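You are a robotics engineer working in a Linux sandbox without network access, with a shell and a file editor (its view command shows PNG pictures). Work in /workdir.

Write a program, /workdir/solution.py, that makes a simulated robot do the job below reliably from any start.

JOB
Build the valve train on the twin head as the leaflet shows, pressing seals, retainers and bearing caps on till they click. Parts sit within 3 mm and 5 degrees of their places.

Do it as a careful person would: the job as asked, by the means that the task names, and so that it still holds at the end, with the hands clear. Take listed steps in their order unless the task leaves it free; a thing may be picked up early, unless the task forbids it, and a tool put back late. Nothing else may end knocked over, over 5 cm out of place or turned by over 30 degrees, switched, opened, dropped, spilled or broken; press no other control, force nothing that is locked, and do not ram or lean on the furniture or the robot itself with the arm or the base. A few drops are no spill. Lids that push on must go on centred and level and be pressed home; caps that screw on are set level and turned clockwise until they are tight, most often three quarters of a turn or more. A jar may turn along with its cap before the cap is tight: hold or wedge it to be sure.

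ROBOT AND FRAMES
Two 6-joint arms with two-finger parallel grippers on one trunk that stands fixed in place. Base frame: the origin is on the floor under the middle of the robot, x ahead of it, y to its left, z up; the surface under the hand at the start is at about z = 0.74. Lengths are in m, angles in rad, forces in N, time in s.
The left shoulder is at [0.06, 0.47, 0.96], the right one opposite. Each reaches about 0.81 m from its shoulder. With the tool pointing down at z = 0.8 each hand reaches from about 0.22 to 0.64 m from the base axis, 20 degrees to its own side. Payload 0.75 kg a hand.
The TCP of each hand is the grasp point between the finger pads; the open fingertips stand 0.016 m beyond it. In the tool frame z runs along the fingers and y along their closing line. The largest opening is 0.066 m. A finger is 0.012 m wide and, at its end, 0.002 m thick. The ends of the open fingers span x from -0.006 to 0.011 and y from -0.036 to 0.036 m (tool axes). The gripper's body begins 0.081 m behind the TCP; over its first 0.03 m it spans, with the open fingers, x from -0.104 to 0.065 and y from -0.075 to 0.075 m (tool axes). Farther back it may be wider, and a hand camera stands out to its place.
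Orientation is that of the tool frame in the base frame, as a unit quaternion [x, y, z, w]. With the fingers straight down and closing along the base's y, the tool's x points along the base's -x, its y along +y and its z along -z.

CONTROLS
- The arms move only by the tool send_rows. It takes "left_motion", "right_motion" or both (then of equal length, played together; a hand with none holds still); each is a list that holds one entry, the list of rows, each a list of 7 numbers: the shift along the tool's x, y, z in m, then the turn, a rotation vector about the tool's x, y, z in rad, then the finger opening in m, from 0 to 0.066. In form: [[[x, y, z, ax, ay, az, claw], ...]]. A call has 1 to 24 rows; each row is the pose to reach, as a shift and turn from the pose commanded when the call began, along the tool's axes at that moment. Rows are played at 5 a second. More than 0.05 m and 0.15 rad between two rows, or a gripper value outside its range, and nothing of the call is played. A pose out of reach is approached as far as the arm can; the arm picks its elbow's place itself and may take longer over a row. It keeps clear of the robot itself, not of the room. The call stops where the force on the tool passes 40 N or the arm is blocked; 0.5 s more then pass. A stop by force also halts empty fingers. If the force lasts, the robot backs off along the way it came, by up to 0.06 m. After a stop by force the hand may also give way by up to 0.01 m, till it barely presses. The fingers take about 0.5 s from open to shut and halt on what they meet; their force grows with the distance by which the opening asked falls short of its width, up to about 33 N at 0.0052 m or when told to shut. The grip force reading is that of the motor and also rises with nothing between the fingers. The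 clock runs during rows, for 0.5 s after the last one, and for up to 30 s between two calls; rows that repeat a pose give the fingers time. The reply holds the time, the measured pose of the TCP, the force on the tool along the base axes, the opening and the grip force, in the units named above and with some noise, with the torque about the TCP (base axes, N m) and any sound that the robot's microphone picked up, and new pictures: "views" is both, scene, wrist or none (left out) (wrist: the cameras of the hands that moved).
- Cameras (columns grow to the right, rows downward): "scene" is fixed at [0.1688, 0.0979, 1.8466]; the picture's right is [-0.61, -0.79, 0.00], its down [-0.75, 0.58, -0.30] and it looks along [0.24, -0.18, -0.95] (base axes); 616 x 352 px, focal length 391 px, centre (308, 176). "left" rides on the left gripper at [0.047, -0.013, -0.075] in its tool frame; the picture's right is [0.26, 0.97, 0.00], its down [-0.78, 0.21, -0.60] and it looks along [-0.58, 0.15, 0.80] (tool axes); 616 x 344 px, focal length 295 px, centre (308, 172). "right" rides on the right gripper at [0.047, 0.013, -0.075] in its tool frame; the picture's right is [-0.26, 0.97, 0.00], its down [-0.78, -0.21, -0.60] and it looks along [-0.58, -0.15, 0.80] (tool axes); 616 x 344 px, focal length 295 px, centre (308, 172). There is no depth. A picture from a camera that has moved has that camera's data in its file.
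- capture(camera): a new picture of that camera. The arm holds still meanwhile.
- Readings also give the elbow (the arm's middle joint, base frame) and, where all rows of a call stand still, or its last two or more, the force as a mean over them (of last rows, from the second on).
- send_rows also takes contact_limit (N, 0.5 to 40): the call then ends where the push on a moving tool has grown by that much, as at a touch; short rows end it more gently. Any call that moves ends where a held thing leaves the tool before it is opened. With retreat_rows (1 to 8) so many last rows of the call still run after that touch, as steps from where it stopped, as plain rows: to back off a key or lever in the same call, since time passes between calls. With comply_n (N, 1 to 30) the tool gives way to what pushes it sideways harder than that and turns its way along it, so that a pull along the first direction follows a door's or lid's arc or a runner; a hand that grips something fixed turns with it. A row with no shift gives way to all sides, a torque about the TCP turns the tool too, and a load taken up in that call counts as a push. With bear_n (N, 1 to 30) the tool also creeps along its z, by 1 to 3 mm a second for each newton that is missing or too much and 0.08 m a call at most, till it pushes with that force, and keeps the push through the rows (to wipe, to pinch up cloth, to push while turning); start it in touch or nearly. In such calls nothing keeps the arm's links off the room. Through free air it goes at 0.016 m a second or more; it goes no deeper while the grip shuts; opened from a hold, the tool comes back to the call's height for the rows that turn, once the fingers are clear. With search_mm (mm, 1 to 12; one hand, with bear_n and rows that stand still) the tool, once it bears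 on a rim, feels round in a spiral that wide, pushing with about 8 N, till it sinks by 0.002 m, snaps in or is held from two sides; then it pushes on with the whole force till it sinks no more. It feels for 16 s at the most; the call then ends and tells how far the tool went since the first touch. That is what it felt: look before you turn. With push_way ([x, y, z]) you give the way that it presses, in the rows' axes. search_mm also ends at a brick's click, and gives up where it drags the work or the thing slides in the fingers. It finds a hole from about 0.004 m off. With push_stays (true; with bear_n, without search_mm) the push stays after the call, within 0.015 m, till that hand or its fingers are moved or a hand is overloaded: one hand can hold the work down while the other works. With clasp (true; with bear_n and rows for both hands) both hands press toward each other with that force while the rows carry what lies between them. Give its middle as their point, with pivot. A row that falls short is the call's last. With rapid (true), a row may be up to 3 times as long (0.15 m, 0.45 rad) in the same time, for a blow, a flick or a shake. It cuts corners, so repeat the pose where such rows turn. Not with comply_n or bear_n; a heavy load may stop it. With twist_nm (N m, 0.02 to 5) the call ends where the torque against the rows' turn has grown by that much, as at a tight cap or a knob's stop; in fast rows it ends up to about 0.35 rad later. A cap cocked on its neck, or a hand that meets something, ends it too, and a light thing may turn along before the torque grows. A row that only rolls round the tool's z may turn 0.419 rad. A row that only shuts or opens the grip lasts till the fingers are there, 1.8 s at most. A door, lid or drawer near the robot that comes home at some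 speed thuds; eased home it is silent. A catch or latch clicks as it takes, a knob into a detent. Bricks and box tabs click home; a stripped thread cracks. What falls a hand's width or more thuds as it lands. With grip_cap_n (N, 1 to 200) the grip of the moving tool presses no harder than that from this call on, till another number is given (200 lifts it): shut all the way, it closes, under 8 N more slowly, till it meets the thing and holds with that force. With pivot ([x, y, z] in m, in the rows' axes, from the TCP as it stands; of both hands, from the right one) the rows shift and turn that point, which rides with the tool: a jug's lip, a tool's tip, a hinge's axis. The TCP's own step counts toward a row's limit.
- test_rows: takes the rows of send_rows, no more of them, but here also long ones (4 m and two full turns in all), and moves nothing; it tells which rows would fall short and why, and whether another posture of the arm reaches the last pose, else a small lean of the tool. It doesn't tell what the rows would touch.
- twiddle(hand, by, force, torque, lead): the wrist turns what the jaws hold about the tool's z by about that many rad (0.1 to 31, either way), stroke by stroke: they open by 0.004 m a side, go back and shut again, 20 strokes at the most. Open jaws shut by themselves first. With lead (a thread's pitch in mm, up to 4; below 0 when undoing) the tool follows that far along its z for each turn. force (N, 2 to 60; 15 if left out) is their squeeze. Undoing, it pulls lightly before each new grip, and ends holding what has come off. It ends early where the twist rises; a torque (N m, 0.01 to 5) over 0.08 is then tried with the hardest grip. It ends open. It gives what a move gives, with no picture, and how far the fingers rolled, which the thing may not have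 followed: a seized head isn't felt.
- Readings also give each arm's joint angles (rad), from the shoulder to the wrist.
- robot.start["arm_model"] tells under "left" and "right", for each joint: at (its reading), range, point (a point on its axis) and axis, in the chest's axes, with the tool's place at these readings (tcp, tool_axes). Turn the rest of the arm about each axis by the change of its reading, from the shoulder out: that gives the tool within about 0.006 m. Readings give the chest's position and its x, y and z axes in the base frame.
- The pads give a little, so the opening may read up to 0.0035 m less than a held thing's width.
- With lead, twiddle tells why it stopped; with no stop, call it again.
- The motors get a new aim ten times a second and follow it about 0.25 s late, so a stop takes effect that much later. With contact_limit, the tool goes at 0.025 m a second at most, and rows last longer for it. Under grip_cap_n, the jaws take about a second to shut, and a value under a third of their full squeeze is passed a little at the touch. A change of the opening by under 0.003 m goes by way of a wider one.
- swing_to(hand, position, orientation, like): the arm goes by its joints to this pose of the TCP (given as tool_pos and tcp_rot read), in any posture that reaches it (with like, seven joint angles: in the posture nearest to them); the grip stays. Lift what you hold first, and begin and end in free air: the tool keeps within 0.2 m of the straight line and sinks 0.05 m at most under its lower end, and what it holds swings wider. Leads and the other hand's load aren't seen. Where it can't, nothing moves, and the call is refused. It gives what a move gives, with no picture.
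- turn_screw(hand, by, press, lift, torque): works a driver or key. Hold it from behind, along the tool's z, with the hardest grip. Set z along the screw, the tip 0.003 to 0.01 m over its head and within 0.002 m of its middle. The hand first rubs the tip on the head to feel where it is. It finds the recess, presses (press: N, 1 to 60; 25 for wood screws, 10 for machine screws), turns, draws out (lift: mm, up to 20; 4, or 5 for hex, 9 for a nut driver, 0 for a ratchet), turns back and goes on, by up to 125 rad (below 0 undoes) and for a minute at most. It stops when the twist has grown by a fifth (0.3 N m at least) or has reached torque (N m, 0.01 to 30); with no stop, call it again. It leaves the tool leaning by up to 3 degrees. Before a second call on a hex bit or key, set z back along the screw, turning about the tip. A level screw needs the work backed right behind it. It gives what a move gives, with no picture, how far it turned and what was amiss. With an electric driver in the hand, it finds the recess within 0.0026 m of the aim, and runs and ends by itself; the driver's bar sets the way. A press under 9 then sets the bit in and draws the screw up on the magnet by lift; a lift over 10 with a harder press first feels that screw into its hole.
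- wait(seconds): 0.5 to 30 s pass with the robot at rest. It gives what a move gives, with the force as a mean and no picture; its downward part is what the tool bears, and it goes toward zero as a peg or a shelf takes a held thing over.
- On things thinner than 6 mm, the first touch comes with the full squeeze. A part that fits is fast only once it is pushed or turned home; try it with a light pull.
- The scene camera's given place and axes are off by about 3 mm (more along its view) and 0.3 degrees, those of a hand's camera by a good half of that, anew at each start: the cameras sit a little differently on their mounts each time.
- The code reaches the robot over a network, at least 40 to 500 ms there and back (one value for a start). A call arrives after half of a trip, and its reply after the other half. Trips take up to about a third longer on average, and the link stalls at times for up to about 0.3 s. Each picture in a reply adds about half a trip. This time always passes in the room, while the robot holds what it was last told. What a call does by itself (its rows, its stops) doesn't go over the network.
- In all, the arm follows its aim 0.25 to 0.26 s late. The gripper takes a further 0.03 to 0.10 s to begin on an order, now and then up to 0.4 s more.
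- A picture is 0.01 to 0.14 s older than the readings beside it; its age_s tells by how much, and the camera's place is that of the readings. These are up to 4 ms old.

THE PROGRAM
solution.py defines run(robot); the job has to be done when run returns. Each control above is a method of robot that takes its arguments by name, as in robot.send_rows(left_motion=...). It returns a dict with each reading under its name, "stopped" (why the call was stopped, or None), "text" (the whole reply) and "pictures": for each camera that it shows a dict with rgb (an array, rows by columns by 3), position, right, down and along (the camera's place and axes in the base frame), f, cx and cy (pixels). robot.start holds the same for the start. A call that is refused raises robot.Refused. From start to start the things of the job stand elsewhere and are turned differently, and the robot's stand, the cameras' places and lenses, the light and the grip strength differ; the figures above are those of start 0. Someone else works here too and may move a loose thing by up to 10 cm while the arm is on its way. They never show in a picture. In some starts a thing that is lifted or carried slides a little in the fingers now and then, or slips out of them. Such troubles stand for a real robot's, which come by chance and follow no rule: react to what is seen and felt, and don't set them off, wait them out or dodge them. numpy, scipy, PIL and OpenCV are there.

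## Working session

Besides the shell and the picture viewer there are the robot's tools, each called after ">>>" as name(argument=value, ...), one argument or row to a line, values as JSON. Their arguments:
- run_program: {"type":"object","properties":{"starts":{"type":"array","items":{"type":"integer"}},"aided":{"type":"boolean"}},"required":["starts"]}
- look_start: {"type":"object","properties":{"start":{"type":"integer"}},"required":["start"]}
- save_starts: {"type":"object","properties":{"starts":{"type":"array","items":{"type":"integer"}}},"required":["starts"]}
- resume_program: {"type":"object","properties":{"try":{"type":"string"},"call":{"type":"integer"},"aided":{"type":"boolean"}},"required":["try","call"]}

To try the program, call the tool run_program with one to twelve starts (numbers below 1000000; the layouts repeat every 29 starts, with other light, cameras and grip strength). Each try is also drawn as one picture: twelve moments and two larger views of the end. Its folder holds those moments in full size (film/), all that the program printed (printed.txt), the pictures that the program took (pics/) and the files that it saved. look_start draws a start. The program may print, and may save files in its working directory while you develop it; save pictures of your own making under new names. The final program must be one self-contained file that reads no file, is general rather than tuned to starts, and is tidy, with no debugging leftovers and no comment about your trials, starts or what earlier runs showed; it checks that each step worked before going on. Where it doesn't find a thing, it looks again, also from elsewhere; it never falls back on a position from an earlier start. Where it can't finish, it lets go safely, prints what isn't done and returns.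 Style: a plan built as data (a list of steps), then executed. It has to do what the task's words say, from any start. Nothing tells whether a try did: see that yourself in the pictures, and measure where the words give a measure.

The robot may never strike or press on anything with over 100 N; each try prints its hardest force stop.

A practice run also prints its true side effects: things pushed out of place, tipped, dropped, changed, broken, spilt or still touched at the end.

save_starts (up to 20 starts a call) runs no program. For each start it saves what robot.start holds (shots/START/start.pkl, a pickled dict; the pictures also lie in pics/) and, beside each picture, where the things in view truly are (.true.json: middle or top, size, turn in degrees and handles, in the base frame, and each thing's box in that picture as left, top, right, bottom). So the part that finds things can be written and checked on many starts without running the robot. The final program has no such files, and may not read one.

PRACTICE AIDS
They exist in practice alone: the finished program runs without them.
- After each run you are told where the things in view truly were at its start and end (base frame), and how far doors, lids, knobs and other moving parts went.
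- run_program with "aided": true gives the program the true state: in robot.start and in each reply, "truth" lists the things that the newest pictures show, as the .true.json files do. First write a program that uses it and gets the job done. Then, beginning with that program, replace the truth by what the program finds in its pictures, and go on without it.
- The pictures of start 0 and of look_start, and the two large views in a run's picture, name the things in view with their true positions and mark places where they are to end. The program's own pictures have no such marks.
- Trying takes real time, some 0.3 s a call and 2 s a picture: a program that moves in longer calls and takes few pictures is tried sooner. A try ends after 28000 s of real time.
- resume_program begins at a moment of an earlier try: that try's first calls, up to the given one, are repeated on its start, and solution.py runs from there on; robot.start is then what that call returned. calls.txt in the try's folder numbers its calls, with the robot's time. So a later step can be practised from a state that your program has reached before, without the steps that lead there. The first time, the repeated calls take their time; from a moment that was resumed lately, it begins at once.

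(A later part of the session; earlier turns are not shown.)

```bash
cd /workdir; cat src/e_space.py src/f_head.py src/g_world.py
```

```text
# ---------------------------------------------------------------- room for the hand, and ways to grip

PAD = np.array([3.5 * MM, 0, TIP - 4 * MM])


def finger_points():
    """Points on a finger's skin, y counted outward from its half of the opening."""
    points = []
    for back in (0, 3, 6, 10, 14, 19, 25, 32, 40, 50, 62, 74):
        far, near = -1.4 - 0.36 * back, 8.35 + 0.2 * back + min(max(back - 45, 0) * 0.6, 9)
        inner, outer = 0.1 * back, min(2 + 0.44 * back, 30)
        points += [(x, y, 16.3 - back) for x in np.linspace(far, near, 3 + back // 20) for y in (inner, outer)]
    return np.array(points)


FINGER = finger_points()
# The gripper's body, camera and wrist as balls: x, y, z and radius in the tool frame.
BODY = MM * np.array([(0, y, -96, 22) for y in (-56, -28, 0, 28, 56)] + [(54, y, -88, 15) for y in (-13, 13)]
                     + [(32, 0, -100, 18), (-45, 0, -114, 25), (-84, 0, -122, 27), (0, 0, -135, 38), (0, 0, -185, 40)])
NO_WAY = math.inf


def both_fingers(gap):
    return np.vstack([on_finger(FINGER, side, gap) for side in (1, -1)]) * MM


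def clearance(points, radii, bodies):
    """The least room between the bodies and each set of balls (sets, balls, 3)."""
    flat = points.reshape(-1, 3)
    room = np.full(len(flat), 0.06)
    radii = np.broadcast_to(radii, points.shape[:2]).ravel()
    for shape, pose in bodies:
        local, (low, high) = pose.inv(flat), shape.bounds
        near = np.maximum(low - local, local - high).max(1) < radii + 0.03
        if near.any():
            room[near] = np.minimum(room[near], shape.distance(local[near]) - radii[near])
    return room.reshape(points.shape[:2]).min(1)


def body_room(tools, bodies):
    balls = np.array([tool(BODY[:, :3]) for tool in tools])
    return np.minimum(clearance(balls, BODY[:, 3], bodies), (balls[..., 2] - BODY[:, 3]).min(1) - TABLE - 3 * MM)


def finger_room(tools, gap, bodies):
    fingers = both_fingers(gap)
    points = np.array([tool(fingers) for tool in tools])
    return np.minimum(clearance(points, 0, bodies), 3 * (points[..., 2].min(1) - TABLE) + 10 * MM)


def crowding(room, least, ample):
    """A cost that is nothing with ample room and endless with less than the least."""
    return np.where(room < least, NO_WAY, 3 * np.clip((ample - room) / (ample - least), 0, 1) ** 2)


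def strain(arm, tool):
    """How awkward a pose is for the arm."""
    q = arm.joints_for(tool)
    if (q < LOWEST).any() or (q > HIGHEST).any():
        return NO_WAY
    excess = np.array([(0.85 - q[2]) / 0.3, (0.6 - q[4]) / 0.3, (q[2] - 2.4) / 0.3, (q[4] - 1.85) / 0.25,
                       (abs(q[3]) - 1) / 0.8, (abs(q[5]) - 2.2) / 0.6])
    return (np.maximum(excess, 0) ** 2).sum() + 0.3 * abs(q[3]) + 0.15 * abs(q[5])


def reach_costs(arm, tools, gap, bodies, rise=0.05):
    """What it costs to have the tool at each pose, and to come down to it from so far above."""
    costs = np.array([strain(arm, tool) for tool in tools])
    usable = [i for i in np.flatnonzero(costs < NO_WAY) if strain(arm, tools[i].shifted(rise * EZ)) < NO_WAY]
    result = np.full(len(tools), NO_WAY)
    if usable:
        chosen = [tools[i] for i in usable]
        result[usable] = (costs[usable] + crowding(finger_room(chosen, gap, bodies), 1 * MM, 7 * MM)
                          + crowding(body_room(chosen, bodies), 4 * MM, 20 * MM))
    return result


class Grip:
    """How a part is held: the fingers lean by tilt toward an azimuth of the part's frame."""

    def __init__(self, kind, azimuth, tilt):
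        self.kind, self.azimuth, self.tilt = kind, azimuth, tilt
        self.width = kind.width(azimuth)
        self.tool = Pose(kind.hold, leaning(azimuth, tilt)) @ Pose(-PAD)

    @property
    def opening(self):
        return min(self.width + 14 * MM, OPEN)

    @property
    def parting(self):
        return min(self.width + 6 * MM, OPEN)


class Move:
    """One carry of a part by one arm, to a seat or (seat None) to a spot on the table."""

    def __init__(self, cost=NO_WAY, arm=None, part=None, grip=None, source=None, target=None, seat=None):
        self.cost, self.arm, self.part, self.grip = cost, arm, part, grip
        self.source, self.target, self.seat = source, target, seat


def by_cost(moves):
    return min(moves, key=lambda move: move.cost, default=Move())


def resting(kind, x, y, heading, lean=0.0):
    """The pose of a part with its middle over (x, y) that just touches the table."""
    r = about_z(heading) @ about_y(lean)
    half = kind.size / 2
    return Pose(np.array([x, y, TABLE + abs(r[2, 2]) * half[2] + math.sin(abs(lean)) * half[0]]) - r @ kind.middle, r)


class Planner:
    """Chooses arms, grips and stops on the table for the world as it stands."""

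    TILTS = np.array([4, 13, 22, 30, 37, 43, 48]) * DEG
    HEADINGS = np.arange(16) * math.pi / 8

    def __init__(self, arms, world):
        self.arms, self.world = arms, world
        self.known = {}

    def cheapest(self, arm, poses, grip, gap, bodies):
        if norm((poses[0].p - SHOULDERS[arm.hand])[:2]) > 0.78:
            return NO_WAY, None
        costs = reach_costs(arm, [over_table(pose @ grip.tool) for pose in poses], gap, bodies)
        return costs.min(), poses[costs.argmin()]

    def grips(self, part):
        """The grips that suit the way a part lies, each with the poses of the part that it may start from."""
        kind = part.kind
        if part.lean < 55 * DEG:
            poses = [part.pose @ level(0, 0, 0, spin) for spin in kind.spins]
            sides = (0,) if kind.round else [a * DEG for a in kind.widths if a < 180 or len(kind.spins) == 1]
            return [(Grip(kind, side, tilt), poses) for side in sides for tilt in self.TILTS]
        axis = part.pose.r[:, 2]
        heading = math.atan2(axis[1], axis[0])
        if part.lean > 150 * DEG:
            poses = [part.pose @ level(0, 0, 0, spin) for spin in kind.spins]
            return [(Grip(kind, 0, math.pi + tilt * DEG), poses) for tilt in (-40, -32, 35, 45)]
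        ways = [(side, Pose(part.pose.p, about_z(heading + (side < 0) * math.pi) @ about_y(side * part.lean)))
                for side in (1, -1)]
        return [(Grip(kind, 0, side * part.lean + tilt * DEG), [pose])
                for side, pose in ways for tilt in (-42, -35, -27, -12, 4, 18, 32, 40, 47)]

    def pickups(self, part, original=None):
        bodies = self.world.bodies(without=original or part)
        moves = []
        for arm, (grip, poses) in itertools.product(self.arms, self.grips(part)):
            if body_room([Pose((0, 0, 2)) @ grip.tool], [(part.kind.shape, Pose((0, 0, 2)))])[0] > 5 * MM:
                cost, source = self.cheapest(arm, poses, grip, grip.opening, bodies)
                if cost < NO_WAY:
                    moves.append(Move(cost + abs(source.r[2, 1]) * 4, arm, part, grip, source))
        return moves

    def seating(self, pickup, seat):
        arm, grip = pickup.arm, pickup.grip
        if not 0 <= grip.tilt <= self.TILTS[-1] or grip.azimuth % math.pi:
            return Move()
        key = (arm, seat, grip.azimuth, grip.tilt)
            poses = [self.world.head @ seat @ level(0, 0, grip.kind.drop, spin) for spin in grip.kind.spins]
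            self.known[key] = self.cheapest(arm, poses, grip, grip.parting, self.world.bodies(without=pickup.part))
        cost, target = self.known[key]
        cost += pickup.cost + (grip.tilt / (22 * DEG)) ** 2
        return Move(cost, arm, pickup.part, grip, pickup.source, target, seat)

    def onward(self, part, original, seats):
        """What it would still cost to seat a part from where it is to be put down."""
        pickups = self.pickups(part, original)
        if part.lean < 55 * DEG:
            return by_cost(self.seating(pickup, seat) for pickup in pickups for seat in seats).cost
        return 20 + min((p.cost for p in pickups if abs(wrap(p.grip.tilt)) < 56 * DEG), default=NO_WAY)

    def setdowns(self, pickup):
        """The leans at which a part so held can be let go, each with the lean at which it then comes to rest."""
        tilt = pickup.grip.tilt
        if abs(wrap(tilt)) < 66 * DEG:
            return [(wrap(tilt) - np.clip(wrap(tilt), -40 * DEG, 47 * DEG), 0)]
        rest = math.copysign(math.pi / 2, wrap(tilt))
        return [(wrap(tilt) - np.clip(wrap(tilt) - rest, -40 * DEG, 47 * DEG), rest)]

    def staging(self, part, seats):
        """The best carry to a free spot on the table from which the part is nearer to being seated."""
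        kind, best = part.kind, Move()
        bodies = self.world.bodies(without=part)
        pickups = sorted(self.pickups(part), key=lambda move: move.cost + abs(wrap(move.grip.tilt)))[:5]
        spots, onward = self.world.free_spots(part), {}
        for pickup, (x, y, headings) in itertools.product(pickups, spots):
            for lean, rest in self.setdowns(pickup):
                poses = [resting(kind, x, y, heading, lean) for heading in headings]
                tools = [over_table(pose @ pickup.grip.tool) for pose in poses]
                costs = pickup.cost + reach_costs(pickup.arm, tools, pickup.grip.opening, bodies)
                costs += 20 * abs(lean - rest) + abs(wrap(pickup.grip.tilt - lean))
                for i in np.argsort(costs)[:1 if kind.round and not rest else 6]:
                    if costs[i] + (20 if rest else 0) < best.cost:
                        key = (x, y, rest, headings[i] if rest or not kind.round else 0)
                        if key not in onward:
                            onward[key] = self.onward(Part(kind, resting(kind, x, y, key[3], rest)), part, seats)
                        if costs[i] + onward[key] < best.cost:
                            best = Move(costs[i] + onward[key], pickup.arm, part, pickup.grip, pickup.source, poses[i])
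        return best

    def next_move(self, parts, seats):
        """Shares the parts out over the seats, and returns the easiest carry that this calls for."""
        detour = 9.0
        table = [[by_cost(self.seating(pickup, seat) for pickup in pickups) for seat in seats]
                 for pickups in map(self.pickups, parts)]
        costs = np.array([[min(move.cost, detour) + 3 * part.failures for move in row] for part, row in zip(parts, table)])
        for i, j in sorted(zip(*linear_sum_assignment(costs)), key=lambda pair: costs[pair]):
            move = table[i][j]
            if move.cost >= detour:
                staged = self.staging(parts[i], [seats[j]])
                move = staged if staged.cost + 3 < move.cost else move
            if move.cost < NO_WAY:
                return move
        return None


def over_table(tool, floor=TABLE):
    """The tool's pose, raised as far as its fingertips need to clear the floor."""
    lowest = min(tool(np.array([FAR_TIP, NEAR_TIP]) * MM)[:, 2])
    return tool.shifted(max(floor + 1 * MM - lowest, 0) * EZ)


# ---------------------------------------------------------------- finding the head, and how the arms err

def blobs(mask, least, most):
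    count, labels, stats, centres = cv2.connectedComponentsWithStats(mask.astype(np.uint8))
    return [(centres[i], stats[i, 4]) for i in range(1, count) if least <= stats[i, 4] <= most]


def find_head(view):
    """Fits the head to a picture, starting from each pair of brass valve guides in it."""
    red, green, blue = np.moveaxis(view.tone, 2, 0)
    brass = (red - blue > 0.12 * (red + blue) + 6) & (red > green) & (view.covered == 0)
    height, pitch = 70 * MM, (STEMS[1] - STEMS[0]) * MM
    guides = [view.at_height(centre, TABLE + height) for centre, _ in blobs(brass, 3, 500)]
    guides = [guide for guide in guides if 0.25 < guide[0] < 0.68 and abs(guide[1]) < 0.45]
    best, tried = Fit(Pose()), []
    for a, b in itertools.permutations(guides, 2):
        stretch = norm(b - a) / pitch
        if abs(stretch - 1) > 0.18 or b[1] > a[1] - pitch / 2:
            continue
        for offset in (-pitch, 0, pitch):
            middle = (a + b) / 2 + unit(b - a) * offset
            if all(norm(middle - other) > 15 * MM for other in tried):
                tried.append(middle)
                middle = view.pose.p + (middle - view.pose.p) / stretch
                guess = Pose(middle - height * EZ, about_z(math.atan2(b[1] - a[1], b[0] - a[0])))
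                fit = fit_edges([view], [(HEAD, Pose())], guess, spread(15, 4), (10, 7, 5, 3, 2))
                best = max(best, fit, key=lambda f: f.share)
    return best


class Sighting:
    """The head's pose in the tool's frame, as fitted at one posture."""

    def __init__(self, view, fit):
        self.arm, self.q = view.arm, view.q
        self.head = (view.pose @ view.arm.mount.inv).inv @ fit.pose
        self.pivot = Pose((0, 0, 80 * MM))
        shift = np.eye(6)
        shift[:3, 3:] = -np.cross(np.eye(3), fit.pose.r @ self.pivot.p)
        doubt = 4 * shift @ np.linalg.inv(fit.weight + spread(30, 8)) @ shift.T + np.linalg.inv(spread(0.5, 0.2))
        self.scale = np.linalg.cholesky(np.linalg.inv(doubt)).T

    def miss(self, errors, head):
        seen = true_pose(self.arm.hand, self.q, errors) @ self.head
        return self.scale @ (seen @ self.pivot).step_from(head @ self.pivot)


def calibrate(arms, sightings):
    """Sets the arms' errors so that all sightings agree on one level head, and returns that head."""
    count = len(ERROR_SPREAD)

    def unpack(x):
        head = level(x[0] * MM, x[1] * MM, TABLE, x[2] * DEG)
        return head, {arm: x[3 + i * count:][:count] * ERROR_SPREAD for i, arm in enumerate(arms)}

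    def misses(x):
        head, errors = unpack(x)
        return np.concatenate([s.miss(errors[s.arm], head) for s in sightings] + [x[3:]])

    first = sightings[0].arm.pose_at(sightings[0].q) @ sightings[0].head
    start = np.concatenate([first.p[:2] / MM, [first.yaw / DEG]] + [arm.errors / ERROR_SPREAD for arm in arms])
    head, errors = unpack(least_squares(misses, start, loss="soft_l1", f_scale=2.5, max_nfev=20).x)
    for arm in arms:
        arm.errors = errors[arm]
    return head


# ---------------------------------------------------------------- what is known of the table

def leaflet_shape():
    shape = Shape()
    for z in range(0, 270, 45):
        shape.box(0.3 * z, 200, -420, 420, z, z + 45)
    return shape


class World:
    def __init__(self):
        self.head = None
        self.parts = []
        self.seated = []
        self.fixtures = [(leaflet_shape(), level(0.70, -0.2, TABLE))]
        self.board = None

    def assembly(self):
        """The head and what has been seated on it, in the head's frame."""
        return [(HEAD, Pose())] + [(kind.shape, seat) for kind, seat in self.seated]

    def bodies(self, without=None):
        return (self.fixtures + [(shape, self.head @ seat) for shape, seat in self.assembly()]
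                + [(part.kind.shape, part.pose) for part in self.parts if part is not without])

    def free_spots(self, part):
        """Some spots spread over the mat where the part has room, each with the headings that fit."""
        kind, bodies = part.kind, self.bodies(without=part)
        grid = np.array([(x, y) for x in np.arange(0.25, 0.6, 0.015) for y in np.arange(-0.45, 0.46, 0.015)])
        headings = Planner.HEADINGS
        along = np.linspace(-1, 1, 9) * max(kind.size[0] - kind.size[1], 0) / 2
        radius = max(kind.size[1], kind.size[2] * kind.round) / 2
        room = []
        for heading in headings[:8] if along.any() else headings[:1]:
            spine = grid[:, None] + along[:, None] * (math.cos(heading), math.sin(heading))
            points = np.concatenate([spine, np.full(spine.shape[:2] + (1,), TABLE + 3 * MM)], 2)
            room.append(np.minimum(clearance(points, radius, bodies), spine[..., 0].min(1) - radius - 0.21))
        room = np.resize(room, (len(headings), len(grid))).T
        merit = np.minimum(room.max(1), 0.03) - 0.02 * abs(grid[:, 1])
        merit[room.max(1) < 12 * MM] = -1
        spots = []
        while len(spots) < 9 and merit.max() > -1:
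            i = merit.argmax()
            spots.append((*grid[i], headings[room[i] >= 12 * MM]))
            merit[np.linalg.norm(grid - grid[i], axis=1) < 0.09] = -1
        return spots
```

```bash
cd /workdir; cat src/h_job.py dev/x3.py dev/exp1.py dev/geo.py mk.sh dev/mont.py dev/zoom.py
```

```text
# ---------------------------------------------------------------- doing it

# Places of the left tool (x, y, z, azimuth, tilt) from which its camera covers its half of the table.
SURVEY = ((0.50, 0.40, 1.04, 45, -25), (0.45, 0.40, 1.04, 0, -25), (0.25, 0.45, 0.98, -75, -25),
          (0.40, 0.25, 0.98, -75, 0), (0.50, 0.20, 0.98, -90, 0), (0.45, 0.20, 0.98, -120, -12),
          (0.50, 0.20, 0.98, -135, -12))
PARKED = (0.38, 0.42, 0.99, -10, 0)


def mirrored(arm, x, y, z, azimuth, tilt):
    side = 1 if arm.hand == "left" else -1
    return Pose((x, side * y, z), leaning(side * azimuth * DEG, tilt * DEG))


def in_axes(weight, r):
    """A weight matrix given in the axes r, in base axes."""
    both = np.kron(np.eye(2), r)
    return both @ weight @ both.T


def coil_view(view, pose):
    """The view with springs as solid shapes: their blue, closed up between the coils."""
    _, green, blue = np.moveaxis(view.tone, 2, 0)
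    blueness = np.clip((blue - green) / (blue + green + 20), 0.14, 0.27) * 600
    size = int(np.clip(9 * MM * view.f / view.depth(pose.p), 3, 31)) | 1
    solid = copy.copy(view)
    solid.slopes = slopes_of(cv2.morphologyEx(blueness, cv2.MORPH_CLOSE,
                                              cv2.getStructuringElement(cv2.MORPH_ELLIPSE, (size, size))))
    return solid


def fit_part(kind, views, guess, prior, reaches, blockers=(), anchor=None):
    """Fits a part, turning it about the point where it is held."""
    views = [coil_view(view, guess) for view in views] if kind is SPRING else views
    pivot = Pose(kind.hold)
    fit = fit_edges(views, [(kind.shape, pivot.inv)], guess @ pivot, prior, reaches, blockers, (anchor or guess) @ pivot)
    fit.pose = fit.pose @ pivot.inv
    return fit


class Job:
    def __init__(self, robot):
        self.robot = robot
        self.arms = [Arm(robot, hand) for hand in HANDS]
        self.world = World()
        self.sightings = []

    def both_to(self, place, look=False):
        aims = [arm.aims_for(arm.sweep(arm.q, arm.joints_for(mirrored(arm, *place)))) for arm in self.arms]
        count = max(map(len, aims)) + 1
        aims = [(a + a[-1:] * count)[:count] for a in aims]
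        for first in range(0, count, 24):
            chunks = [a[first:first + 24] for a in aims]
            rows = {arm.hand + "_motion": arm.rows_for(chunk) for arm, chunk in zip(self.arms, chunks)}
            reply = self.robot.send_rows(**rows, **({"views": "wrist"} if look and first + 24 >= count else {}))
            for arm, chunk in zip(self.arms, chunks):
                arm.played(chunk[-1], reply)
            if reply["stopped"]:
                break

    def survey(self):
        views = []
        for place in SURVEY:
            self.both_to(place, look=True)
            views += [arm.look() for arm in self.arms]
        for view in views:
            fit = find_head(view)
            if fit.share > 0.5 and fit.count > 150:
                self.sightings.append(Sighting(view, fit))
        self.world.head = calibrate(self.arms, self.sightings)
        for view in views:
            view.pose = view.arm.pose_at(view.q) @ view.arm.mount
        self.both_to(PARKED)
        return views

    def lifted(self, arm, q, height):
        """The posture q with the shoulder raised till the tool is at least that high."""
        q = q.copy()
        for _ in range(3):
            pose = arm.pose_at(q)
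            out = norm((pose.p - WRIST * pose.r[:, 2] - SHOULDERS[arm.hand])[:2])
            rise = np.clip((height - pose.p[2]) / max(out, 0.2), 0, 0.4)
            q[1] -= rise
            q[4] = min(q[4] + rise * math.cos(q[3]), HIGHEST[4])
        return q

    def travel(self, arm, goal, load=None, without=None, look=False):
        """Goes to the goal by the lowest way that clears everything. load: points of what is held."""
        bodies = self.world.bodies(without)
        end = arm.joints_for(goal)
        points = both_fingers(max(arm.claw, arm.gap))[::3]
        points = points if load is None else np.vstack([points, load])
        for height in np.r_[0, np.arange(0.84, 1.07, 0.035)]:
            corners = [arm.q, self.lifted(arm, arm.q, height), self.lifted(arm, end, height), end]
            path = [q for a, b in zip(corners, corners[1:]) if norm(b - a) > 1e-3 for q in arm.sweep(a, b)] or [end]
            fine = [arm.q] + [a + (b - a) * s for a, b in zip([arm.q] + path, path) for s in (0.34, 0.67, 1)]
            tools = [arm.pose_at(q) for q in fine]
            moved = np.array([tool(points) for tool in tools])
            room = np.minimum(np.minimum(clearance(moved, 0, bodies), body_room(tools, bodies)),
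                              moved[..., 2].min(1) - TABLE)
            away = [np.linalg.norm(moved[:, 0, :2] - moved[i, 0, :2], axis=1) for i in (0, -1)]
            needed = np.minimum(np.minimum(room[0] + away[0] / 4, room[-1] + away[1] / 4) - 3 * MM, 22 * MM)
            if (room >= needed).all():
                break
        return arm.run(path, rest=int(look), look=look)

    def make_way(self, arm):
        for other in self.arms:
            if other is not arm and norm(other.pose.p - mirrored(other, *PARKED).p) > 0.08:
                self.travel(other, mirrored(other, *PARKED))

    def refit(self, part, views, reaches):
        blockers = [body for body in self.world.bodies(without=part) if norm(body[1].p - part.pose.p) < 0.25]
        fit = fit_part(part.kind, views, part.pose, spread(6, 1, 4, 1.5), reaches, blockers, self.anchor)
        self.robot.note("refit", fit.share, fit.count, fit.pose.step_from(self.anchor) / U6)
        part.pose = fit.pose
        return fit

    def take(self, move):
        """Picks the part up. Returns its pose in the tool's frame, or None."""
        arm, part, grip, kind = move.arm, move.part, move.grip, move.part.kind
        part.pose = self.anchor = move.source
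        arm.claw = OPEN
        self.travel(arm, over_table(part.pose @ grip.tool).shifted(0.06 * EZ), look=True)
        views = [arm.look()]
        self.refit(part, views, (10, 6, 3, 2))
        arm.claw = grip.opening
        goal = over_table(part.pose @ grip.tool)
        arm.run(arm.straight(goal.shifted(5 * MM * EZ)), rest=1, look=True)
        views.append(arm.look())
        self.refit(part, views, (5, 3, 2))
        goal = over_table(part.pose @ grip.tool)
        self.robot.note("near", arm.miss(goal, PAD) / MM)
        arm.settle(goal, PAD, 1.2 * MM, 0.9 * MM, 3)
        self.robot.note("at", arm.miss(goal, PAD) / MM)
        before = arm.pose
        arm.grip(0)
        self.robot.note("shut", arm.gap / MM, arm.pose.step_from(before) / U6, arm.reply[arm.hand + "_grip_force"])
        if abs(arm.gap - grip.width + 2.5 * MM) > 3 * MM:
            return None
        held = arm.pose.inv @ part.pose
        across = held.r @ about_z(grip.azimuth) @ EY
        held = held.nudged(np.r_[0, -held(kind.hold)[1], 0, turn_of(turn_between(across, EY))], held(kind.hold))
        arm.run(arm.straight(arm.pose.shifted(0.05 * EZ)))
        return held

    def check_hold(self, arm, kind, held, view, reaches):
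        prior = in_axes(np.diag((np.array([1.5, 0.3, 1.5, 0.7, 3, 0.7]) * U6) ** -2.0), arm.pose.r)
        fit = fit_part(kind, [view], arm.pose @ held, prior, reaches)
        new = arm.pose.inv @ fit.pose
        self.robot.note("hold", fit.share, fit.count, (new @ Pose(kind.hold)).step_from(held @ Pose(kind.hold)) / U6)
        return new

    def sight_head(self, view, guess, carried, reaches):
        shapes = [(shape, seat) for shape, seat in self.world.assembly() if shape is not SPRING.shape]
        blockers = carried + [(SPRING.shape, guess @ seat) for kind, seat in self.world.seated if kind is SPRING]
        lift = Pose((0, 0, 0.09))
        fit = fit_edges([view], [(shape, lift.inv @ seat) for shape, seat in shapes], guess @ lift, spread(1.5, 0.4),
                        reaches, blockers)
        self.robot.note("head", fit.share, fit.count, fit.pose.step_from(guess @ lift) / U6)
        return fit.pose @ lift.inv

    def seat(self, move, held):
        arm, kind, grip = move.arm, move.part.kind, move.grip
        place = (self.world.head.inv @ move.target).shifted(-kind.drop * EZ)
        head = self.world.head

        def goal(height):
            return (head @ place @ held.inv).shifted(height * EZ)

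        corners = np.array(list(itertools.product(*np.linspace(*kind.shape.bounds, 3).T)))
        self.travel(arm, goal(kind.entry + 22 * MM), held(corners), move.part, look=True)
        geometric = held
        for height, reaches in ((3 * MM, (8, 5, 3, 2)), (None, (3, 2))):
            view = arm.look()
            held = self.check_hold(arm, kind, held, view, reaches)
            head = self.sight_head(view, head, [(kind.shape, arm.pose @ held)], reaches)
            if height:
                arm.run(arm.straight(goal(kind.entry + height)), rest=1, look=True)
        for i in range(5):
            miss = arm.miss(goal(kind.entry + 1.5 * MM), held.p)
            self.robot.note("align", miss / MM)
            if norm(miss[:2]) < 0.6 * MM:
                break
            arm.run([arm.joints_for(goal(kind.entry + 1.5 * MM))])
        state = lambda tag: self.robot.note(tag, -arm.miss(goal(0), held.p) / MM, np.array(arm.reply[arm.hand + "_wrist_force"]), arm.gap / MM)
        depth = max(kind.entry - 10 * MM, 0)
        arm.run(arm.straight(goal(depth), step=3 * MM))
        state("in %.0f" % (depth / MM))
        down = (arm.pose.r.T @ -EZ).tolist()
        if -arm.miss(goal(depth), held.p)[2] > 4.5 * MM:
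            arm.run([], rest=4, bear_n=8, search_mm=3, push_way=down)
            state("searched")
        if depth:
            arm.run(arm.straight(goal(kind.drop), step=8 * MM))
            state("down")
        if kind.click:
            arm.run([], rest=8, bear_n=kind.click, push_way=down, look=True)
            state("pressed")
        arm.grip(grip.parting)
        arm.run(arm.straight(arm.pose.shifted((kind.entry + 25 * MM) * EZ)))
        arm.grip(OPEN, look=True)
        self.world.parts.remove(move.part)
        self.world.seated.append((kind, move.seat))

    def set_down(self, move, held):
        arm, kind = move.arm, move.part.kind
        goal = over_table(move.target @ held.inv)
        corners = np.array(list(itertools.product(*np.linspace(*kind.shape.bounds, 3).T)))
        self.travel(arm, goal.shifted(0.045 * EZ), held(corners), move.part)
        arm.run(arm.straight(goal.shifted(5 * MM * EZ)))
        arm.run(arm.straight(goal.shifted(-1.5 * MM * EZ), step=3 * MM))
        self.robot.note("set", -arm.miss(goal, held.p) / MM)
        p = (arm.pose @ held)(kind.middle)
        move.part.pose = resting(kind, p[0], p[1], (arm.pose @ held).yaw)
        arm.grip(move.grip.opening)
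        arm.run(arm.straight(arm.pose.shifted(0.05 * EZ)))

    def install(self, kind):
        for _ in range(10):
            seats = [seat for seat in kind.seats if (kind, seat) not in self.world.seated]
            parts = [part for part in self.world.parts if part.kind is kind]
            if not seats or not parts:
                return
            move = Planner(self.arms, self.world).next_move(parts, seats)
            if move is None:
                self.robot.note("NO MOVE", kind.name)
                return
            self.robot.note("==", kind.name, move.arm.hand, "cost", move.cost, "tilt", move.grip.tilt / DEG, move.source.p * 100,
                            "to", move.seat.p / MM if move.seat else move.target.p * 100)
            self.make_way(move.arm)
            held = self.take(move)
            if held is None:
                move.arm.grip(OPEN)
                move.arm.run(move.arm.straight(move.arm.pose.shifted(0.05 * EZ)))
                self.world.parts.remove(move.part)
            elif move.seat:
                self.seat(move, held)
            else:
                self.set_down(move, held)

import pickle,sys,time
class Spy:
    """dev only: logs every call"""
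    def __init__(s,robot):
        s.r=robot; s.start=robot.start; s.Refused=robot.Refused; s.log=[]; s.n=0; s.truth=[]; s.keep('start',{},robot.start); s.f=open('notes.txt','w')
    def keep(s,name,kw,r):
        q={k:v for k,v in r.items() if k!='pictures'}; q['pictures']={c:{k:v for k,v in p.items() if k!='rgb'} for c,p in (r.get('pictures') or {}).items()}
        s.log.append((name,kw,q)); s.t=r.get('time',0); s.truth+=[r['truth']] if r.get('truth') else []
    def __getattr__(s,name):
        def call(**kw):
            r=getattr(s.r,name)(**kw); s.n+=1; s.keep(name,kw,r)
            x=[l for l in r['text'].split('\n') if not l.startswith(('left_','right_','chest','time','taken')) and 'joints allow' not in l and l.strip()]
            if x or r.get('stopped'): s.note('  !',r.get('stopped'),' / '.join(x)[:400])
            return r
        return call
    def note(s,*a):
        with np.printoptions(precision=1,suppress=True,linewidth=200): print(f'[{s.n} {s.t:.0f}s]',*[round(float(x),2) if isinstance(x,(float,np.floating)) else x for x in a],file=s.f,flush=True)
    def save(s): pickle.dump(s.log,open('log.pkl','wb'))
U6=np.array([MM]*3+[DEG]*3)
def truth_parts(lists,world):
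    T=[]
    for l in lists:
        for t in l:
            if 'centre' in t and not any(t['name']==u['name'] and norm(np.subtract(t['centre'],u['centre']))<.004 for u in T): T.append(t)
    for t in T:
        k=[k for k in KINDS if k.name.split()[-1]==t['name'].split()[-1]]
        if k:
            k=k[0]; r=about_z(t['yaw']*DEG); world.parts.append(Part(k,Pose(np.array(t['centre'])-r@k.middle,r)))
        elif 'rest' in t['name']: world.fixtures.append((REST,level(*t['centre'][:2],TABLE,t['yaw']*DEG)))
        elif 'board' in t['name']:
            s=Shape(); a,b,c=np.array(t['size'])*500; s.box(-a,a,-b,b,-c,c); world.fixtures.append((s,level(*t['centre'],t['yaw']*DEG)))
    return T

def run(robot):
    R=Spy(robot)
    try:
        job=Job(R); job.survey(); truth_parts(R.truth,job.world); R.note([sum(p.kind is k for p in job.world.parts) for k in KINDS])
        for k in KINDS: job.install(k); R.save()
    finally: R.save()
import sys,glob,pickle,json
src=''.join(open(f).read() for f in sorted(glob.glob('/workdir/src/[a-h]_*.py'))); exec(src)
sys.path.insert(0,'/workdir/dev'); import kin
np.set_printoptions(precision=2,suppress=True,linewidth=180)
def darkmask(v):
    g=cv2.GaussianBlur(v.rgb.max(2),(0,0),1.5); return g
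def draw(v,bodies,blockers=(),s=3,box=None,col=(0,0,255),im=None):
    if im is None: im=cv2.resize((255*(v.rgb[...,::-1]/255)**.8).astype(np.uint8),None,fx=s,fy=s,interpolation=cv2.INTER_CUBIC)
    p,u,n=visible_edges(v,bodies,blockers)
    for a in u: cv2.circle(im,tuple(np.rint(((a+.5)*s-.5)*4).astype(int)),4,col,-1,cv2.LINE_AA,2)
    if box=='auto':
        lo=np.maximum(u.min(0)-8,0).astype(int)*s; hi=(u.max(0)+8).astype(int)*s; im=im[lo[1]:hi[1],lo[0]:hi[0]]
    return im
def tile(ims,cols,fn,rot=True):
    H=max(i.shape[0] for i in ims);W=max(i.shape[1] for i in ims)
    ims=[cv2.copyMakeBorder(np.ascontiguousarray(i[::-1,::-1]) if rot else i,0,H-i.shape[0],0,W-i.shape[1],0) for i in ims]
    while len(ims)%cols: ims.append(ims[0]*0)
    cv2.imwrite(fn,np.vstack([np.hstack(ims[i:i+cols]) for i in range(0,len(ims),cols)]))

def load(run,tags=None):
    """[(tag,hand,view,reply)] with calibrated mounts and finger masks"""
    L=pickle.load(open(f'/workdir/runs/{run}/log.pkl','rb')); M={h:find_mount(L[0][1],h) for h in HANDS}; out=[]
    for e in L:
        t,r=e[:2]
        for h in HANDS:
            if h in r.get('pictures',{}) and h+'_tool_pos' in r and (tags is None or t in tags):
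                v=View(r['pictures'][h]); v.mount=M[h]; v.tool=tool_pose(r,h); v.pose=v.told=v.tool@M[h]; cover_fingers(v,M[h],r[h+'_finger_gap']); v.hand=h; v.reply=r; v.tag=t; out.append(v)
    return out
def refine(make,P,free,obs,reaches=(4,3,2,2),prior=3.0):
    """make(P)->[(shape,pose)]; obs=[[view,pose]] ; refines P[free] and the poses"""
    P=dict(P); P0=dict(P)
    def pts(P,v,pose):
        o=[s.outline((pose@p).inv(v.pose.p)) for s,p in make(P)]
        return np.vstack([(pose@p)(a[0]) for a,(s,p) in zip(o,make(P))])
    for reach in reaches:
        B=make(P); Bd=[make({**P,k:P[k]+1e-4}) for k in free]; J=[];O=[];W=[]; n=len(free)
        for i,(v,pose) in enumerate(obs):
            get=lambda B:np.vstack([(pose@p)(s.outline((pose@p).inv(v.pose.p))[0]) for s,p in B])
            allp=get(B); p,u,nr=visible_edges(v,[(s,pose@q) for s,q in B])
            from scipy.spatial import cKDTree
            idx=cKDTree(allp).query(p)[1]; j=edge_jacobian(v,p,nr,pose.p); row=np.zeros((len(p),n+6*len(obs))); row[:,n+6*i:n+6*i+6]=j
            for k,b in enumerate(Bd):
                q=get(b)
                if len(q)==len(allp): row[:,k]=((q[idx]-p)/1e-4*j[:,:3]).sum(1)
            o,w=find_edges(v,u,nr,reach); J.append(row);O.append(o);W.append(w)
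        J,O,W=map(np.vstack,(J,O,W)); pr=np.diag([prior**-2]*n+([.02**-2]*3+[.1**-2]*3)*len(obs)); x=np.zeros(J.shape[1]); d=np.r_[[P[k]-P0[k] for k in free],np.zeros(6*len(obs))]
        for sc in np.geomspace(.7*reach,.5,6):
            m=O-(J@x)[:,None]; w=W*np.exp(-.5*(m/sc)**2); w/=(w.sum(1,keepdims=True)+.15)*max(sc,.8)**2
            H=J.T@(J*w.sum(1)[:,None]); x+=np.linalg.solve(H+pr,J.T@(w*m).sum(1)-pr@(x+d))
        for k,a in zip(free,x): P[k]+=a
        for i,o in enumerate(obs): o[1]=o[1].nudged(x[n+6*i:n+6*i+6])
    sd=np.sqrt(np.diag(np.linalg.inv(H+pr)))
    print(' '.join(f'{k}={P[k]:.2f}({s:.2f})' for k,s in zip(free,sd)),'hit',(abs(m).min(1)<.7).mean().round(2))
    return P
def pnp(v,P,uv):
    K=np.array([[v.f,0,v.centre[0]],[0,v.f,v.centre[1]],[0,0,1]]); uv=np.array([615,343])-np.array(uv,float)
    ok,r,t=cv2.solvePnP(np.array(P,float)*MM,uv,K,None,flags=cv2.SOLVEPNP_SQPNP); return v.pose@Pose(t.ravel(),turn(r))
def truth(r,name): return [t for t in r['truth'] if name in t['name']]
exec(open('/workdir/dev/x3.py').read())
def replay(run):
    """replies of a Spy log with their pictures"""
    L=pickle.load(open(f'/workdir/runs/{run}/log.pkl','rb'))
    class Lazy(dict):
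        def __missing__(s,k): s['rgb']=cv2.imread(s['file'])[...,::-1]; return s['rgb']
    F={c:sorted(glob.glob(f'/workdir/runs/{run}/pics/*_{c}.png'),key=lambda f:int(f.split('/')[-1].split('_')[0])) for c in ('left','right','scene')}
    for i,(n,kw,r) in enumerate(L):
        for c in r['pictures']: r['pictures'][c]=Lazy(r['pictures'][c],file=F[c].pop(0) if F[c] else None)
    return L
class Fake:
    """plays a log back, whatever is asked"""
    class Refused(Exception): pass
    def __init__(s,run): s.L=replay(run); s.start=s.L[0][2]; s.n=0; s.truth=[r['truth'] for n,k,r in s.L[:8] if r.get('truth')]; s.quiet=False
    def send_rows(s,**k): s.n=min(s.n+1,len(s.L)-1); return s.L[s.n][2]
    def note(s,*a):
        if not s.quiet:
            with np.printoptions(precision=1): print(f'[{s.n}]',*[round(float(x),2) if isinstance(x,(float,np.floating)) else x for x in a])
#!/bin/sh
cd /workdir; cat src/[a-h]_*.py dev/x3.py ${1:-dev/exp1.py} > solution.py; python -c "import solution"; date
import sys,cv2,numpy as np
# mont.py out cols scale [r] files...
out,cols,sc=sys.argv[1],int(sys.argv[2]),float(sys.argv[3]); fs=sys.argv[4:]
rot=fs[0]=='r'
if rot: fs=fs[1:]
ims=[]
for f in fs:
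    im=cv2.imread(f)
    if rot: im=cv2.rotate(im,cv2.ROTATE_180)
    im=cv2.resize(im,None,fx=sc,fy=sc,interpolation=cv2.INTER_CUBIC if sc>=1 else cv2.INTER_AREA)
    cv2.putText(im,f.split('/')[-1][:-4],(4,14),0,0.5,(0,255,255),1); ims.append(im)
H=max(i.shape[0] for i in ims);W=max(i.shape[1] for i in ims)
ims=[cv2.copyMakeBorder(i,0,H-i.shape[0],0,W-i.shape[1],0) for i in ims]
while len(ims)%cols: ims.append(ims[0]*0)
cv2.imwrite(out,np.vstack([np.hstack(ims[i:i+cols]) for i in range(0,len(ims),cols)]))
import sys,cv2,numpy as np
# zoom.py out  file x0 y0 x1 y1 scale ... (coords in the picture turned by 180 deg)
a=sys.argv[2:]; ims=[]
for i in range(0,len(a),6):
    im=cv2.rotate(cv2.imread(a[i]),cv2.ROTATE_180); x0,y0,x1,y1,s=map(int,a[i+1:i+6])
    im=(255*(im[y0:y1,x0:x1]/255.)**.75).astype(np.uint8)
    ims.append(cv2.resize(im,None,fx=s,fy=s,interpolation=cv2.INTER_CUBIC))
H=max(i.shape[0] for i in ims)
cv2.imwrite(sys.argv[1],np.hstack([cv2.copyMakeBorder(i,0,H-i.shape[0],0,0,0) for i in ims]))
```

```bash
cd /workdir; ls runs/009_start0 runs/009_start0/film; ls runs/009_start0/pics | wc -l; wc runs/009_start0/notes.txt; head -150 runs/009_start0/notes.txt | cut -c1-220
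```

```text
runs/009_start0:
calls.txt
film
film.png
log.pkl
notes.txt
pics
printed.txt
solution.py

runs/009_start0/film:
00_0s.png
01_27s.png
02_53s.png
03_82s.png
04_112s.png
05_141s.png
06_190s.png
07_236s.png
08_294s.png
09_383s.png
10_474s.png
11_585s.png
252
  593  7027 33021 runs/009_start0/notes.txt
[8 22s] [4, 4, 4, 1, 4, 1, 2]
[8 22s] == stem seal right cost 0.65 tilt 4.0 [31.6 -9.1 73.9] to [63.   0.  64.5]
[9 26s] refit 0.81 80.6 [-2.   1.4  2.1 -0.1 -0.1  0. ]
[10 27s] refit 0.69 162.03 [-1.7  1.6  1.3  0.4 -0.2  0. ]
[10 27s] near [-1.7  0.1 -5.9]
[13 30s] at [1.2 2.1 1.6]
[14 31s] shut 13.1 [ 0.4  0.1  0.2 -0.1 -0.1 -0. ] 33.2
[16 34s] hold 0.63 62.21 [-0.4  0.2  0.   0.3  0.6 -0. ]
[16 34s] head 0.75 431.99 [-0.7 -0.3 -0.4 -0.3  0.2  0. ]
[17 36s] hold 0.69 64.93 [-0.1 -0.   0.1  0.1 -0.  -0. ]
[17 36s] head 0.76 398.33 [ 0.2 -0.1 -0.2  0.  -0.  -0.2]
[17 36s] align [-3.  -3.7 -7.4]
[18 36s] align [0.7 1.4 4.6]
[19 37s] align [2.4 1.2 4.7]
[20 38s] align [0.5 0.7 0. ]
[21 39s] align [-0.  -0.1  1.3]
[22 40s] in 32 [-0.9 -0.3 32.6] [ 0.  -1.1  2. ] 13.1
[23 42s]   ! None heard: snap
[23 42s] down [-0.2 -0.3  1.3] [ 0.5 -0.2 12.2] 13.1
[24 44s] pressed [ 1.3  0.7 -1.5] [-5.6 -4.7 22.8] 13.1
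[25 46s]   ! None heard: pop
[27 49s] == stem seal right cost 1.49 tilt 13.0 [28.5 11.7 73.9] to [21.   0.  64.5]
[28 53s] refit 0.83 81.8 [-3.7  0.1  1.2  0.1 -0.  -0. ]
[29 55s] refit 0.66 152.72 [-3.2  1.  -1.4  0.6 -0.2  0. ]
[29 55s] near [-0.8 -0.4 -6.1]
[31 56s] at [ 0.2 -0.4  0.2]
[32 58s] shut 13.1 [ 0.2  0.7 -0.3  0.2  0.   0.1] 32.9
[34 62s] hold 0.75 76.33 [-0.7  0.1 -0.9  0.1  0.1 -0. ]
[34 62s] head 0.69 408.12 [-0.7 -0.3 -0.6 -0.3  0.4 -0.1]
[35 63s] hold 0.73 72.03 [-0.   0.   0.  -0.1 -0.   0. ]
[35 63s] head 0.66 409.33 [-0.2 -0.3  0.6 -0.   0.  -0.1]
[35 63s] align [ 0.1 -0.5  0.2]
[36 64s] in 32 [-0.9  1.2 32.1] [-4.1 -4.8  4.2] 13.1
[37 66s]   ! None heard: snap
[37 66s] down [-0.  -0.3  0.9] [-2.6 -3.5 11.4] 13.1
[38 68s] pressed [ 1.7  1.2 -1.7] [-7.7 -8.1 21.4] 13.1
[41 73s] == stem seal left cost 1.8 tilt 13.0 [31.9 34.5 74.5] to [-63.    0.   64.5]
[43 80s] refit 0.36 38.6 [-2.9  0.6 -0.5  0.5  0.   0. ]
[44 81s] refit 0.31 74.66 [-2.7  0.2  0.3  1.2 -0.9 -0.1]
[44 81s] near [ 3.2  0.7 -3.3]
[46 83s] at [-0.7  0.9  0.1]
[47 84s] shut 13.3 [ 0.6  0.3  0.2 -0.1  0.   0.4] 32.7
[49 91s] hold 0.22 20.54 [-0.1 -0.4  1.7 -0.3  6.2  0.1]
[49 91s] head 0.79 347.06 [ 0.  -0.2 -0.1  0.3  0.2  0.1]
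[50 92s] hold 0.22 19.65 [-0.1 -0.1  0.1 -0.1  0.2  0. ]
[50 92s] head 0.7 308.71 [ 0.1 -0.3  0.2 -0.1  0.2 -0. ]
[50 92s] align [-2.3  0.4  4.7]
[51 93s] align [-0.3  0.1  1.7]
[52 94s] in 32 [-1.7  1.6 30.6] [ 1.7 -2.1  2.1] 13.3
[53 96s] down [-1.3  0.8  4.5] [-4.2  5.2  6.6] 13.3
[54 98s] pressed [-0.6 -0.3 -4.1] [-15.   17.1  22.8] 13.3
[57 102s] == stem seal left cost 2.42 tilt 22.0 [61.8 24.8 73.9] to [-21.    0.   64.5]
[58 105s] refit 0.36 36.66 [ 1.7  4.2 -0.9  0.3 -1.4 -0.1]
[59 106s] refit 0.33 79.52 [ 1.1  4.4  0.2  2.  -1.2 -1.9]
[59 106s] near [-0.2  1.7 -6.5]
[60 107s] at [-0.3 -0.1  0.1]
[61 108s] shut 13.1 [-0.3 -1.6 -0.3  0.1 -0.2 -0.2] 32.8
[63 112s] hold 0.67 73.95 [ 3.5 -0.  -2.3 -0.2  0.3  0.1]
[63 112s] head 0.71 409.55 [ 0.2 -0.   0.4  0.2  0.1  0.2]
[64 113s] hold 0.66 71.54 [ 0.3 -0.1 -0.5  0.1 -0.1 -0. ]
[64 113s] head 0.71 377.6 [-0.3 -0.5 -0.5  0.  -0.1 -0.2]
[64 113s] align [-3.6 -0.3 -3. ]
[65 114s] align [-4.7 -0.8  1.1]
[66 115s] align [ 3.1 -1.1  8.9]
[67 116s] align [ 2.9  1.4 -1.1]
[68 117s] align [-0.7  1.1 -4.3]
[70 119s] in 32 [-0.8  1.1 29.7] [ 2.9 -4.3  2.7] 13.1
[71 121s]   ! None heard: snap
[71 121s] down [-0.6  0.4  1.4] [-2.   1.7  5.1] 13.1
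[72 123s] pressed [ 0.8 -1.7  0.6] [-13.4  16.5  21.2] 12.9
[75 127s] == valve spring left cost 0.39 tilt 13.0 [50.2 29.2 74.6] to [-63.   0.  62.]
[76 130s] refit 0.67 60.7 [-0.1  3.9 -5.3  0.1 -1.3  0. ]
[77 132s] refit 0.51 114.78 [ 0.2  3.3 -5.2 -0.4 -2.2 -0.1]
[77 132s] near [-2.3 -0.9 -4.5]
[80 134s] at [ 0.2 -1.5  0.6]
[81 136s] shut 22.8 [ 1.   1.7  0.4  0.4 -0.1  0.5] 33.2
[83 140s] hold 0.65 59.61 [-1.   0.4 -2.9 -0.4  2.8  0.1]
[83 140s] head 0.66 492.9 [ 0.4 -0.1  0.1  0.2 -0.   0. ]
[84 141s] hold 0.66 61.76 [-0.2  0.   0.3  0.1  0.4 -0. ]
[84 141s] head 0.65 467.56 [-0.1 -0.6  0.   0.   0.  -0.1]
[84 141s] align [-2.4 -1.5  4.3]
[85 142s] align [-3.3 -1.5 -0.1]
[86 142s] align [-0.4  0.9  0.3]
[87 143s] align [ 0.5 -0.4  0.2]
[88 144s] align [ 0.6 -1.3  0.1]
[90 147s] in 34 [ 1.7 -1.1 37.1] [-2.3  2.4  1.4] 22.8
[91 148s] down [ 1.  -3.5  2.5] [ 0.3 -0.5  3.2] 22.8
[94 152s] == valve spring left cost 1.25 tilt 22.0 [56.9 27.8 74.6] to [-21.   0.  62.]
[95 155s] refit 0.96 42.08 [-2.7  4.4 -0.5 -0.1 -0.2  0. ]
[96 156s] refit 0.65 116.12 [-1.1  3.6 -1.2 -0.8 -2.1  0. ]
[96 156s] near [ 0.9  0.3 -6.9]
[99 159s] at [-0.3  1.  -0.4]
[100 160s] shut 22.3 [-0.   0.1  0.2 -0.   0.1 -0.3] 33.4
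[102 164s] hold 0.69 64.53 [-0.5  0.3  0.5 -0.5  2.2  0.2]
[102 164s] head 0.67 331.47 [-0.2 -0.3  0.1  0.3  0.1  0. ]
[103 165s] hold 0.62 58.82 [-0.2  0.   0.3  0.1  0.3 -0. ]
[103 165s] head 0.67 362.29 [ 0.1 -0.1 -0.1 -0.1 -0.2  0. ]
[103 165s] align [-2.7 -1.3  1.7]
[104 166s] align [-1.2 -0.5  0.4]
[105 167s] align [-0.6 -0.   0.4]
[106 168s] align [-0.7  0.1  0.2]
[107 169s] align [ 0.1  0.4 -0.1]
[108 170s] in 34 [ 0.5 -1.2 40.7] [ 1.  -1.1  2.3] 22.3
[109 190s]   ! None the left tool went since the first touch: [0.001, -0.0006, -0.0008]
[109 190s] searched [ 2.9 -3.8 -2.7] [-6.3 10.  14.1] 22.3
[110 191s] down [ 2.7 -3.4 -2.4] [-4.2  7.  11.5] 22.3
[111 193s]   ! None left hand out of reach, approached as far as the arm can: row 1 (row 1: the arm can't take that pose from this posture; short by 0.0 m and 0.052 rad)
[113 195s] == valve spring left cost 2.66 tilt 30.0 [28.9 27.3 74. ] to [21.  0. 62.]
[114 200s] refit 0.61 36.95 [-0.6  5.  -2.5  0.3 -0.6  0. ]
[115 202s] refit 0.51 89.48 [ 1.6  8.4 -2.6  6.1 -4.2  0.2]
[115 202s] near [ -9.9  14.9 -11.1]
[116 203s]   ! stopped in row 1 (left hand): the force on the tool passed its limit at 43 N (the readings are from after the stop); the commanded pose is now the measured one stops so far: 1, the hardest at 43 N / stoppe
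[116 203s] at [-10.3  15.9 -11.1]
[117 204s]   ! None stops so far: 1, the hardest at 43 N
[117 204s] shut 5.5 [-0.1 -0.8  0.3 -0.4 -0.3  0.6] 33.4
[118 205s]   ! None stops so far: 1, the hardest at 43 N
[119 206s]   ! None stops so far: 1, the hardest at 43 N
[119 206s] == valve spring left cost 2.46 tilt 30.0 [35.9 20.  74.6] to [21.  0. 62.]
[120 208s]   ! None stops so far: 1, the hardest at 43 N
[120 208s] refit 0.8 39.12 [-0.3  6.1 -3.8  0.7 -0.4 -0. ]
[121 210s]   ! None stops so far: 1, the hardest at 43 N
[121 210s] refit 0.48 89.7 [ 0.5  6.6 -1.6  4.5 -3.7 -0.2]
[121 210s] near [-2.  -2.6 -2.7]
[122 210s]   ! None stops so far: 1, the hardest at 43 N
[123 211s]   ! None stops so far: 1, the hardest at 43 N
[123 211s] at [-1.  -0.3  0.3]
[124 212s]   ! None stops so far: 1, the hardest at 43 N
[124 212s] shut 22.3 [ 0.4 -0.   0.2 -0.2 -0.2  0. ] 32.9
[125 214s]   ! None stops so far: 1, the hardest at 43 N
[126 219s]   ! None stops so far: 1, the hardest at 43 N
[126 219s] hold 0.5 49.2 [-1.4  0.2 -0.2 -0.4  4.1  0.3]
[126 219s] head 0.67 204.93 [-0.1 -0.1  0.4  0.2  0.1  0.2]
[127 220s]   ! None stops so far: 1, the hardest at 43 N
[127 220s] hold 0.53 53.32 [-0.9  0.4  0.2  0.6  1.  -0.4]
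[127 220s] head 0.61 235.51 [-0.1  0.2  0.2 -0.1 -0.3 -0.2]
[127 220s] align [-0.3 -1.8  8.2]
[128 221s]   ! None stops so far: 1, the hardest at 43 N
[128 221s] align [-1.1 -0.7 -0.5]
[129 222s]   ! None stops so far: 1, the hardest at 43 N
[129 222s] align [-0.4 -0.  -3.9]
[130 223s]   ! None stops so far: 1, the hardest at 43 N
[130 223s] in 34 [-0.4 -0.5 36.7] [-5.6  6.9  0.1] 22.3
[131 225s]   ! None stops so far: 1, the hardest at 43 N
[131 225s] down [ 1.9 -2.   3.5] [ 0.7 -2.   3. ] 22.3
[132 226s]   ! None stops so far: 1, the hardest at 43 N
[133 227s]   ! None stops so far: 1, the hardest at 43 N
[134 228s]   ! None stops so far: 1, the hardest at 43 N
[134 228s] == spring retainer right cost 0.83 tilt 4.0 [35.4 -2.8 74. ] to [21.  0. 95.]
[135 233s]   ! None stops so far: 1, the hardest at 43 N
[136 236s]   ! None stops so far: 1, the hardest at 43 N
```

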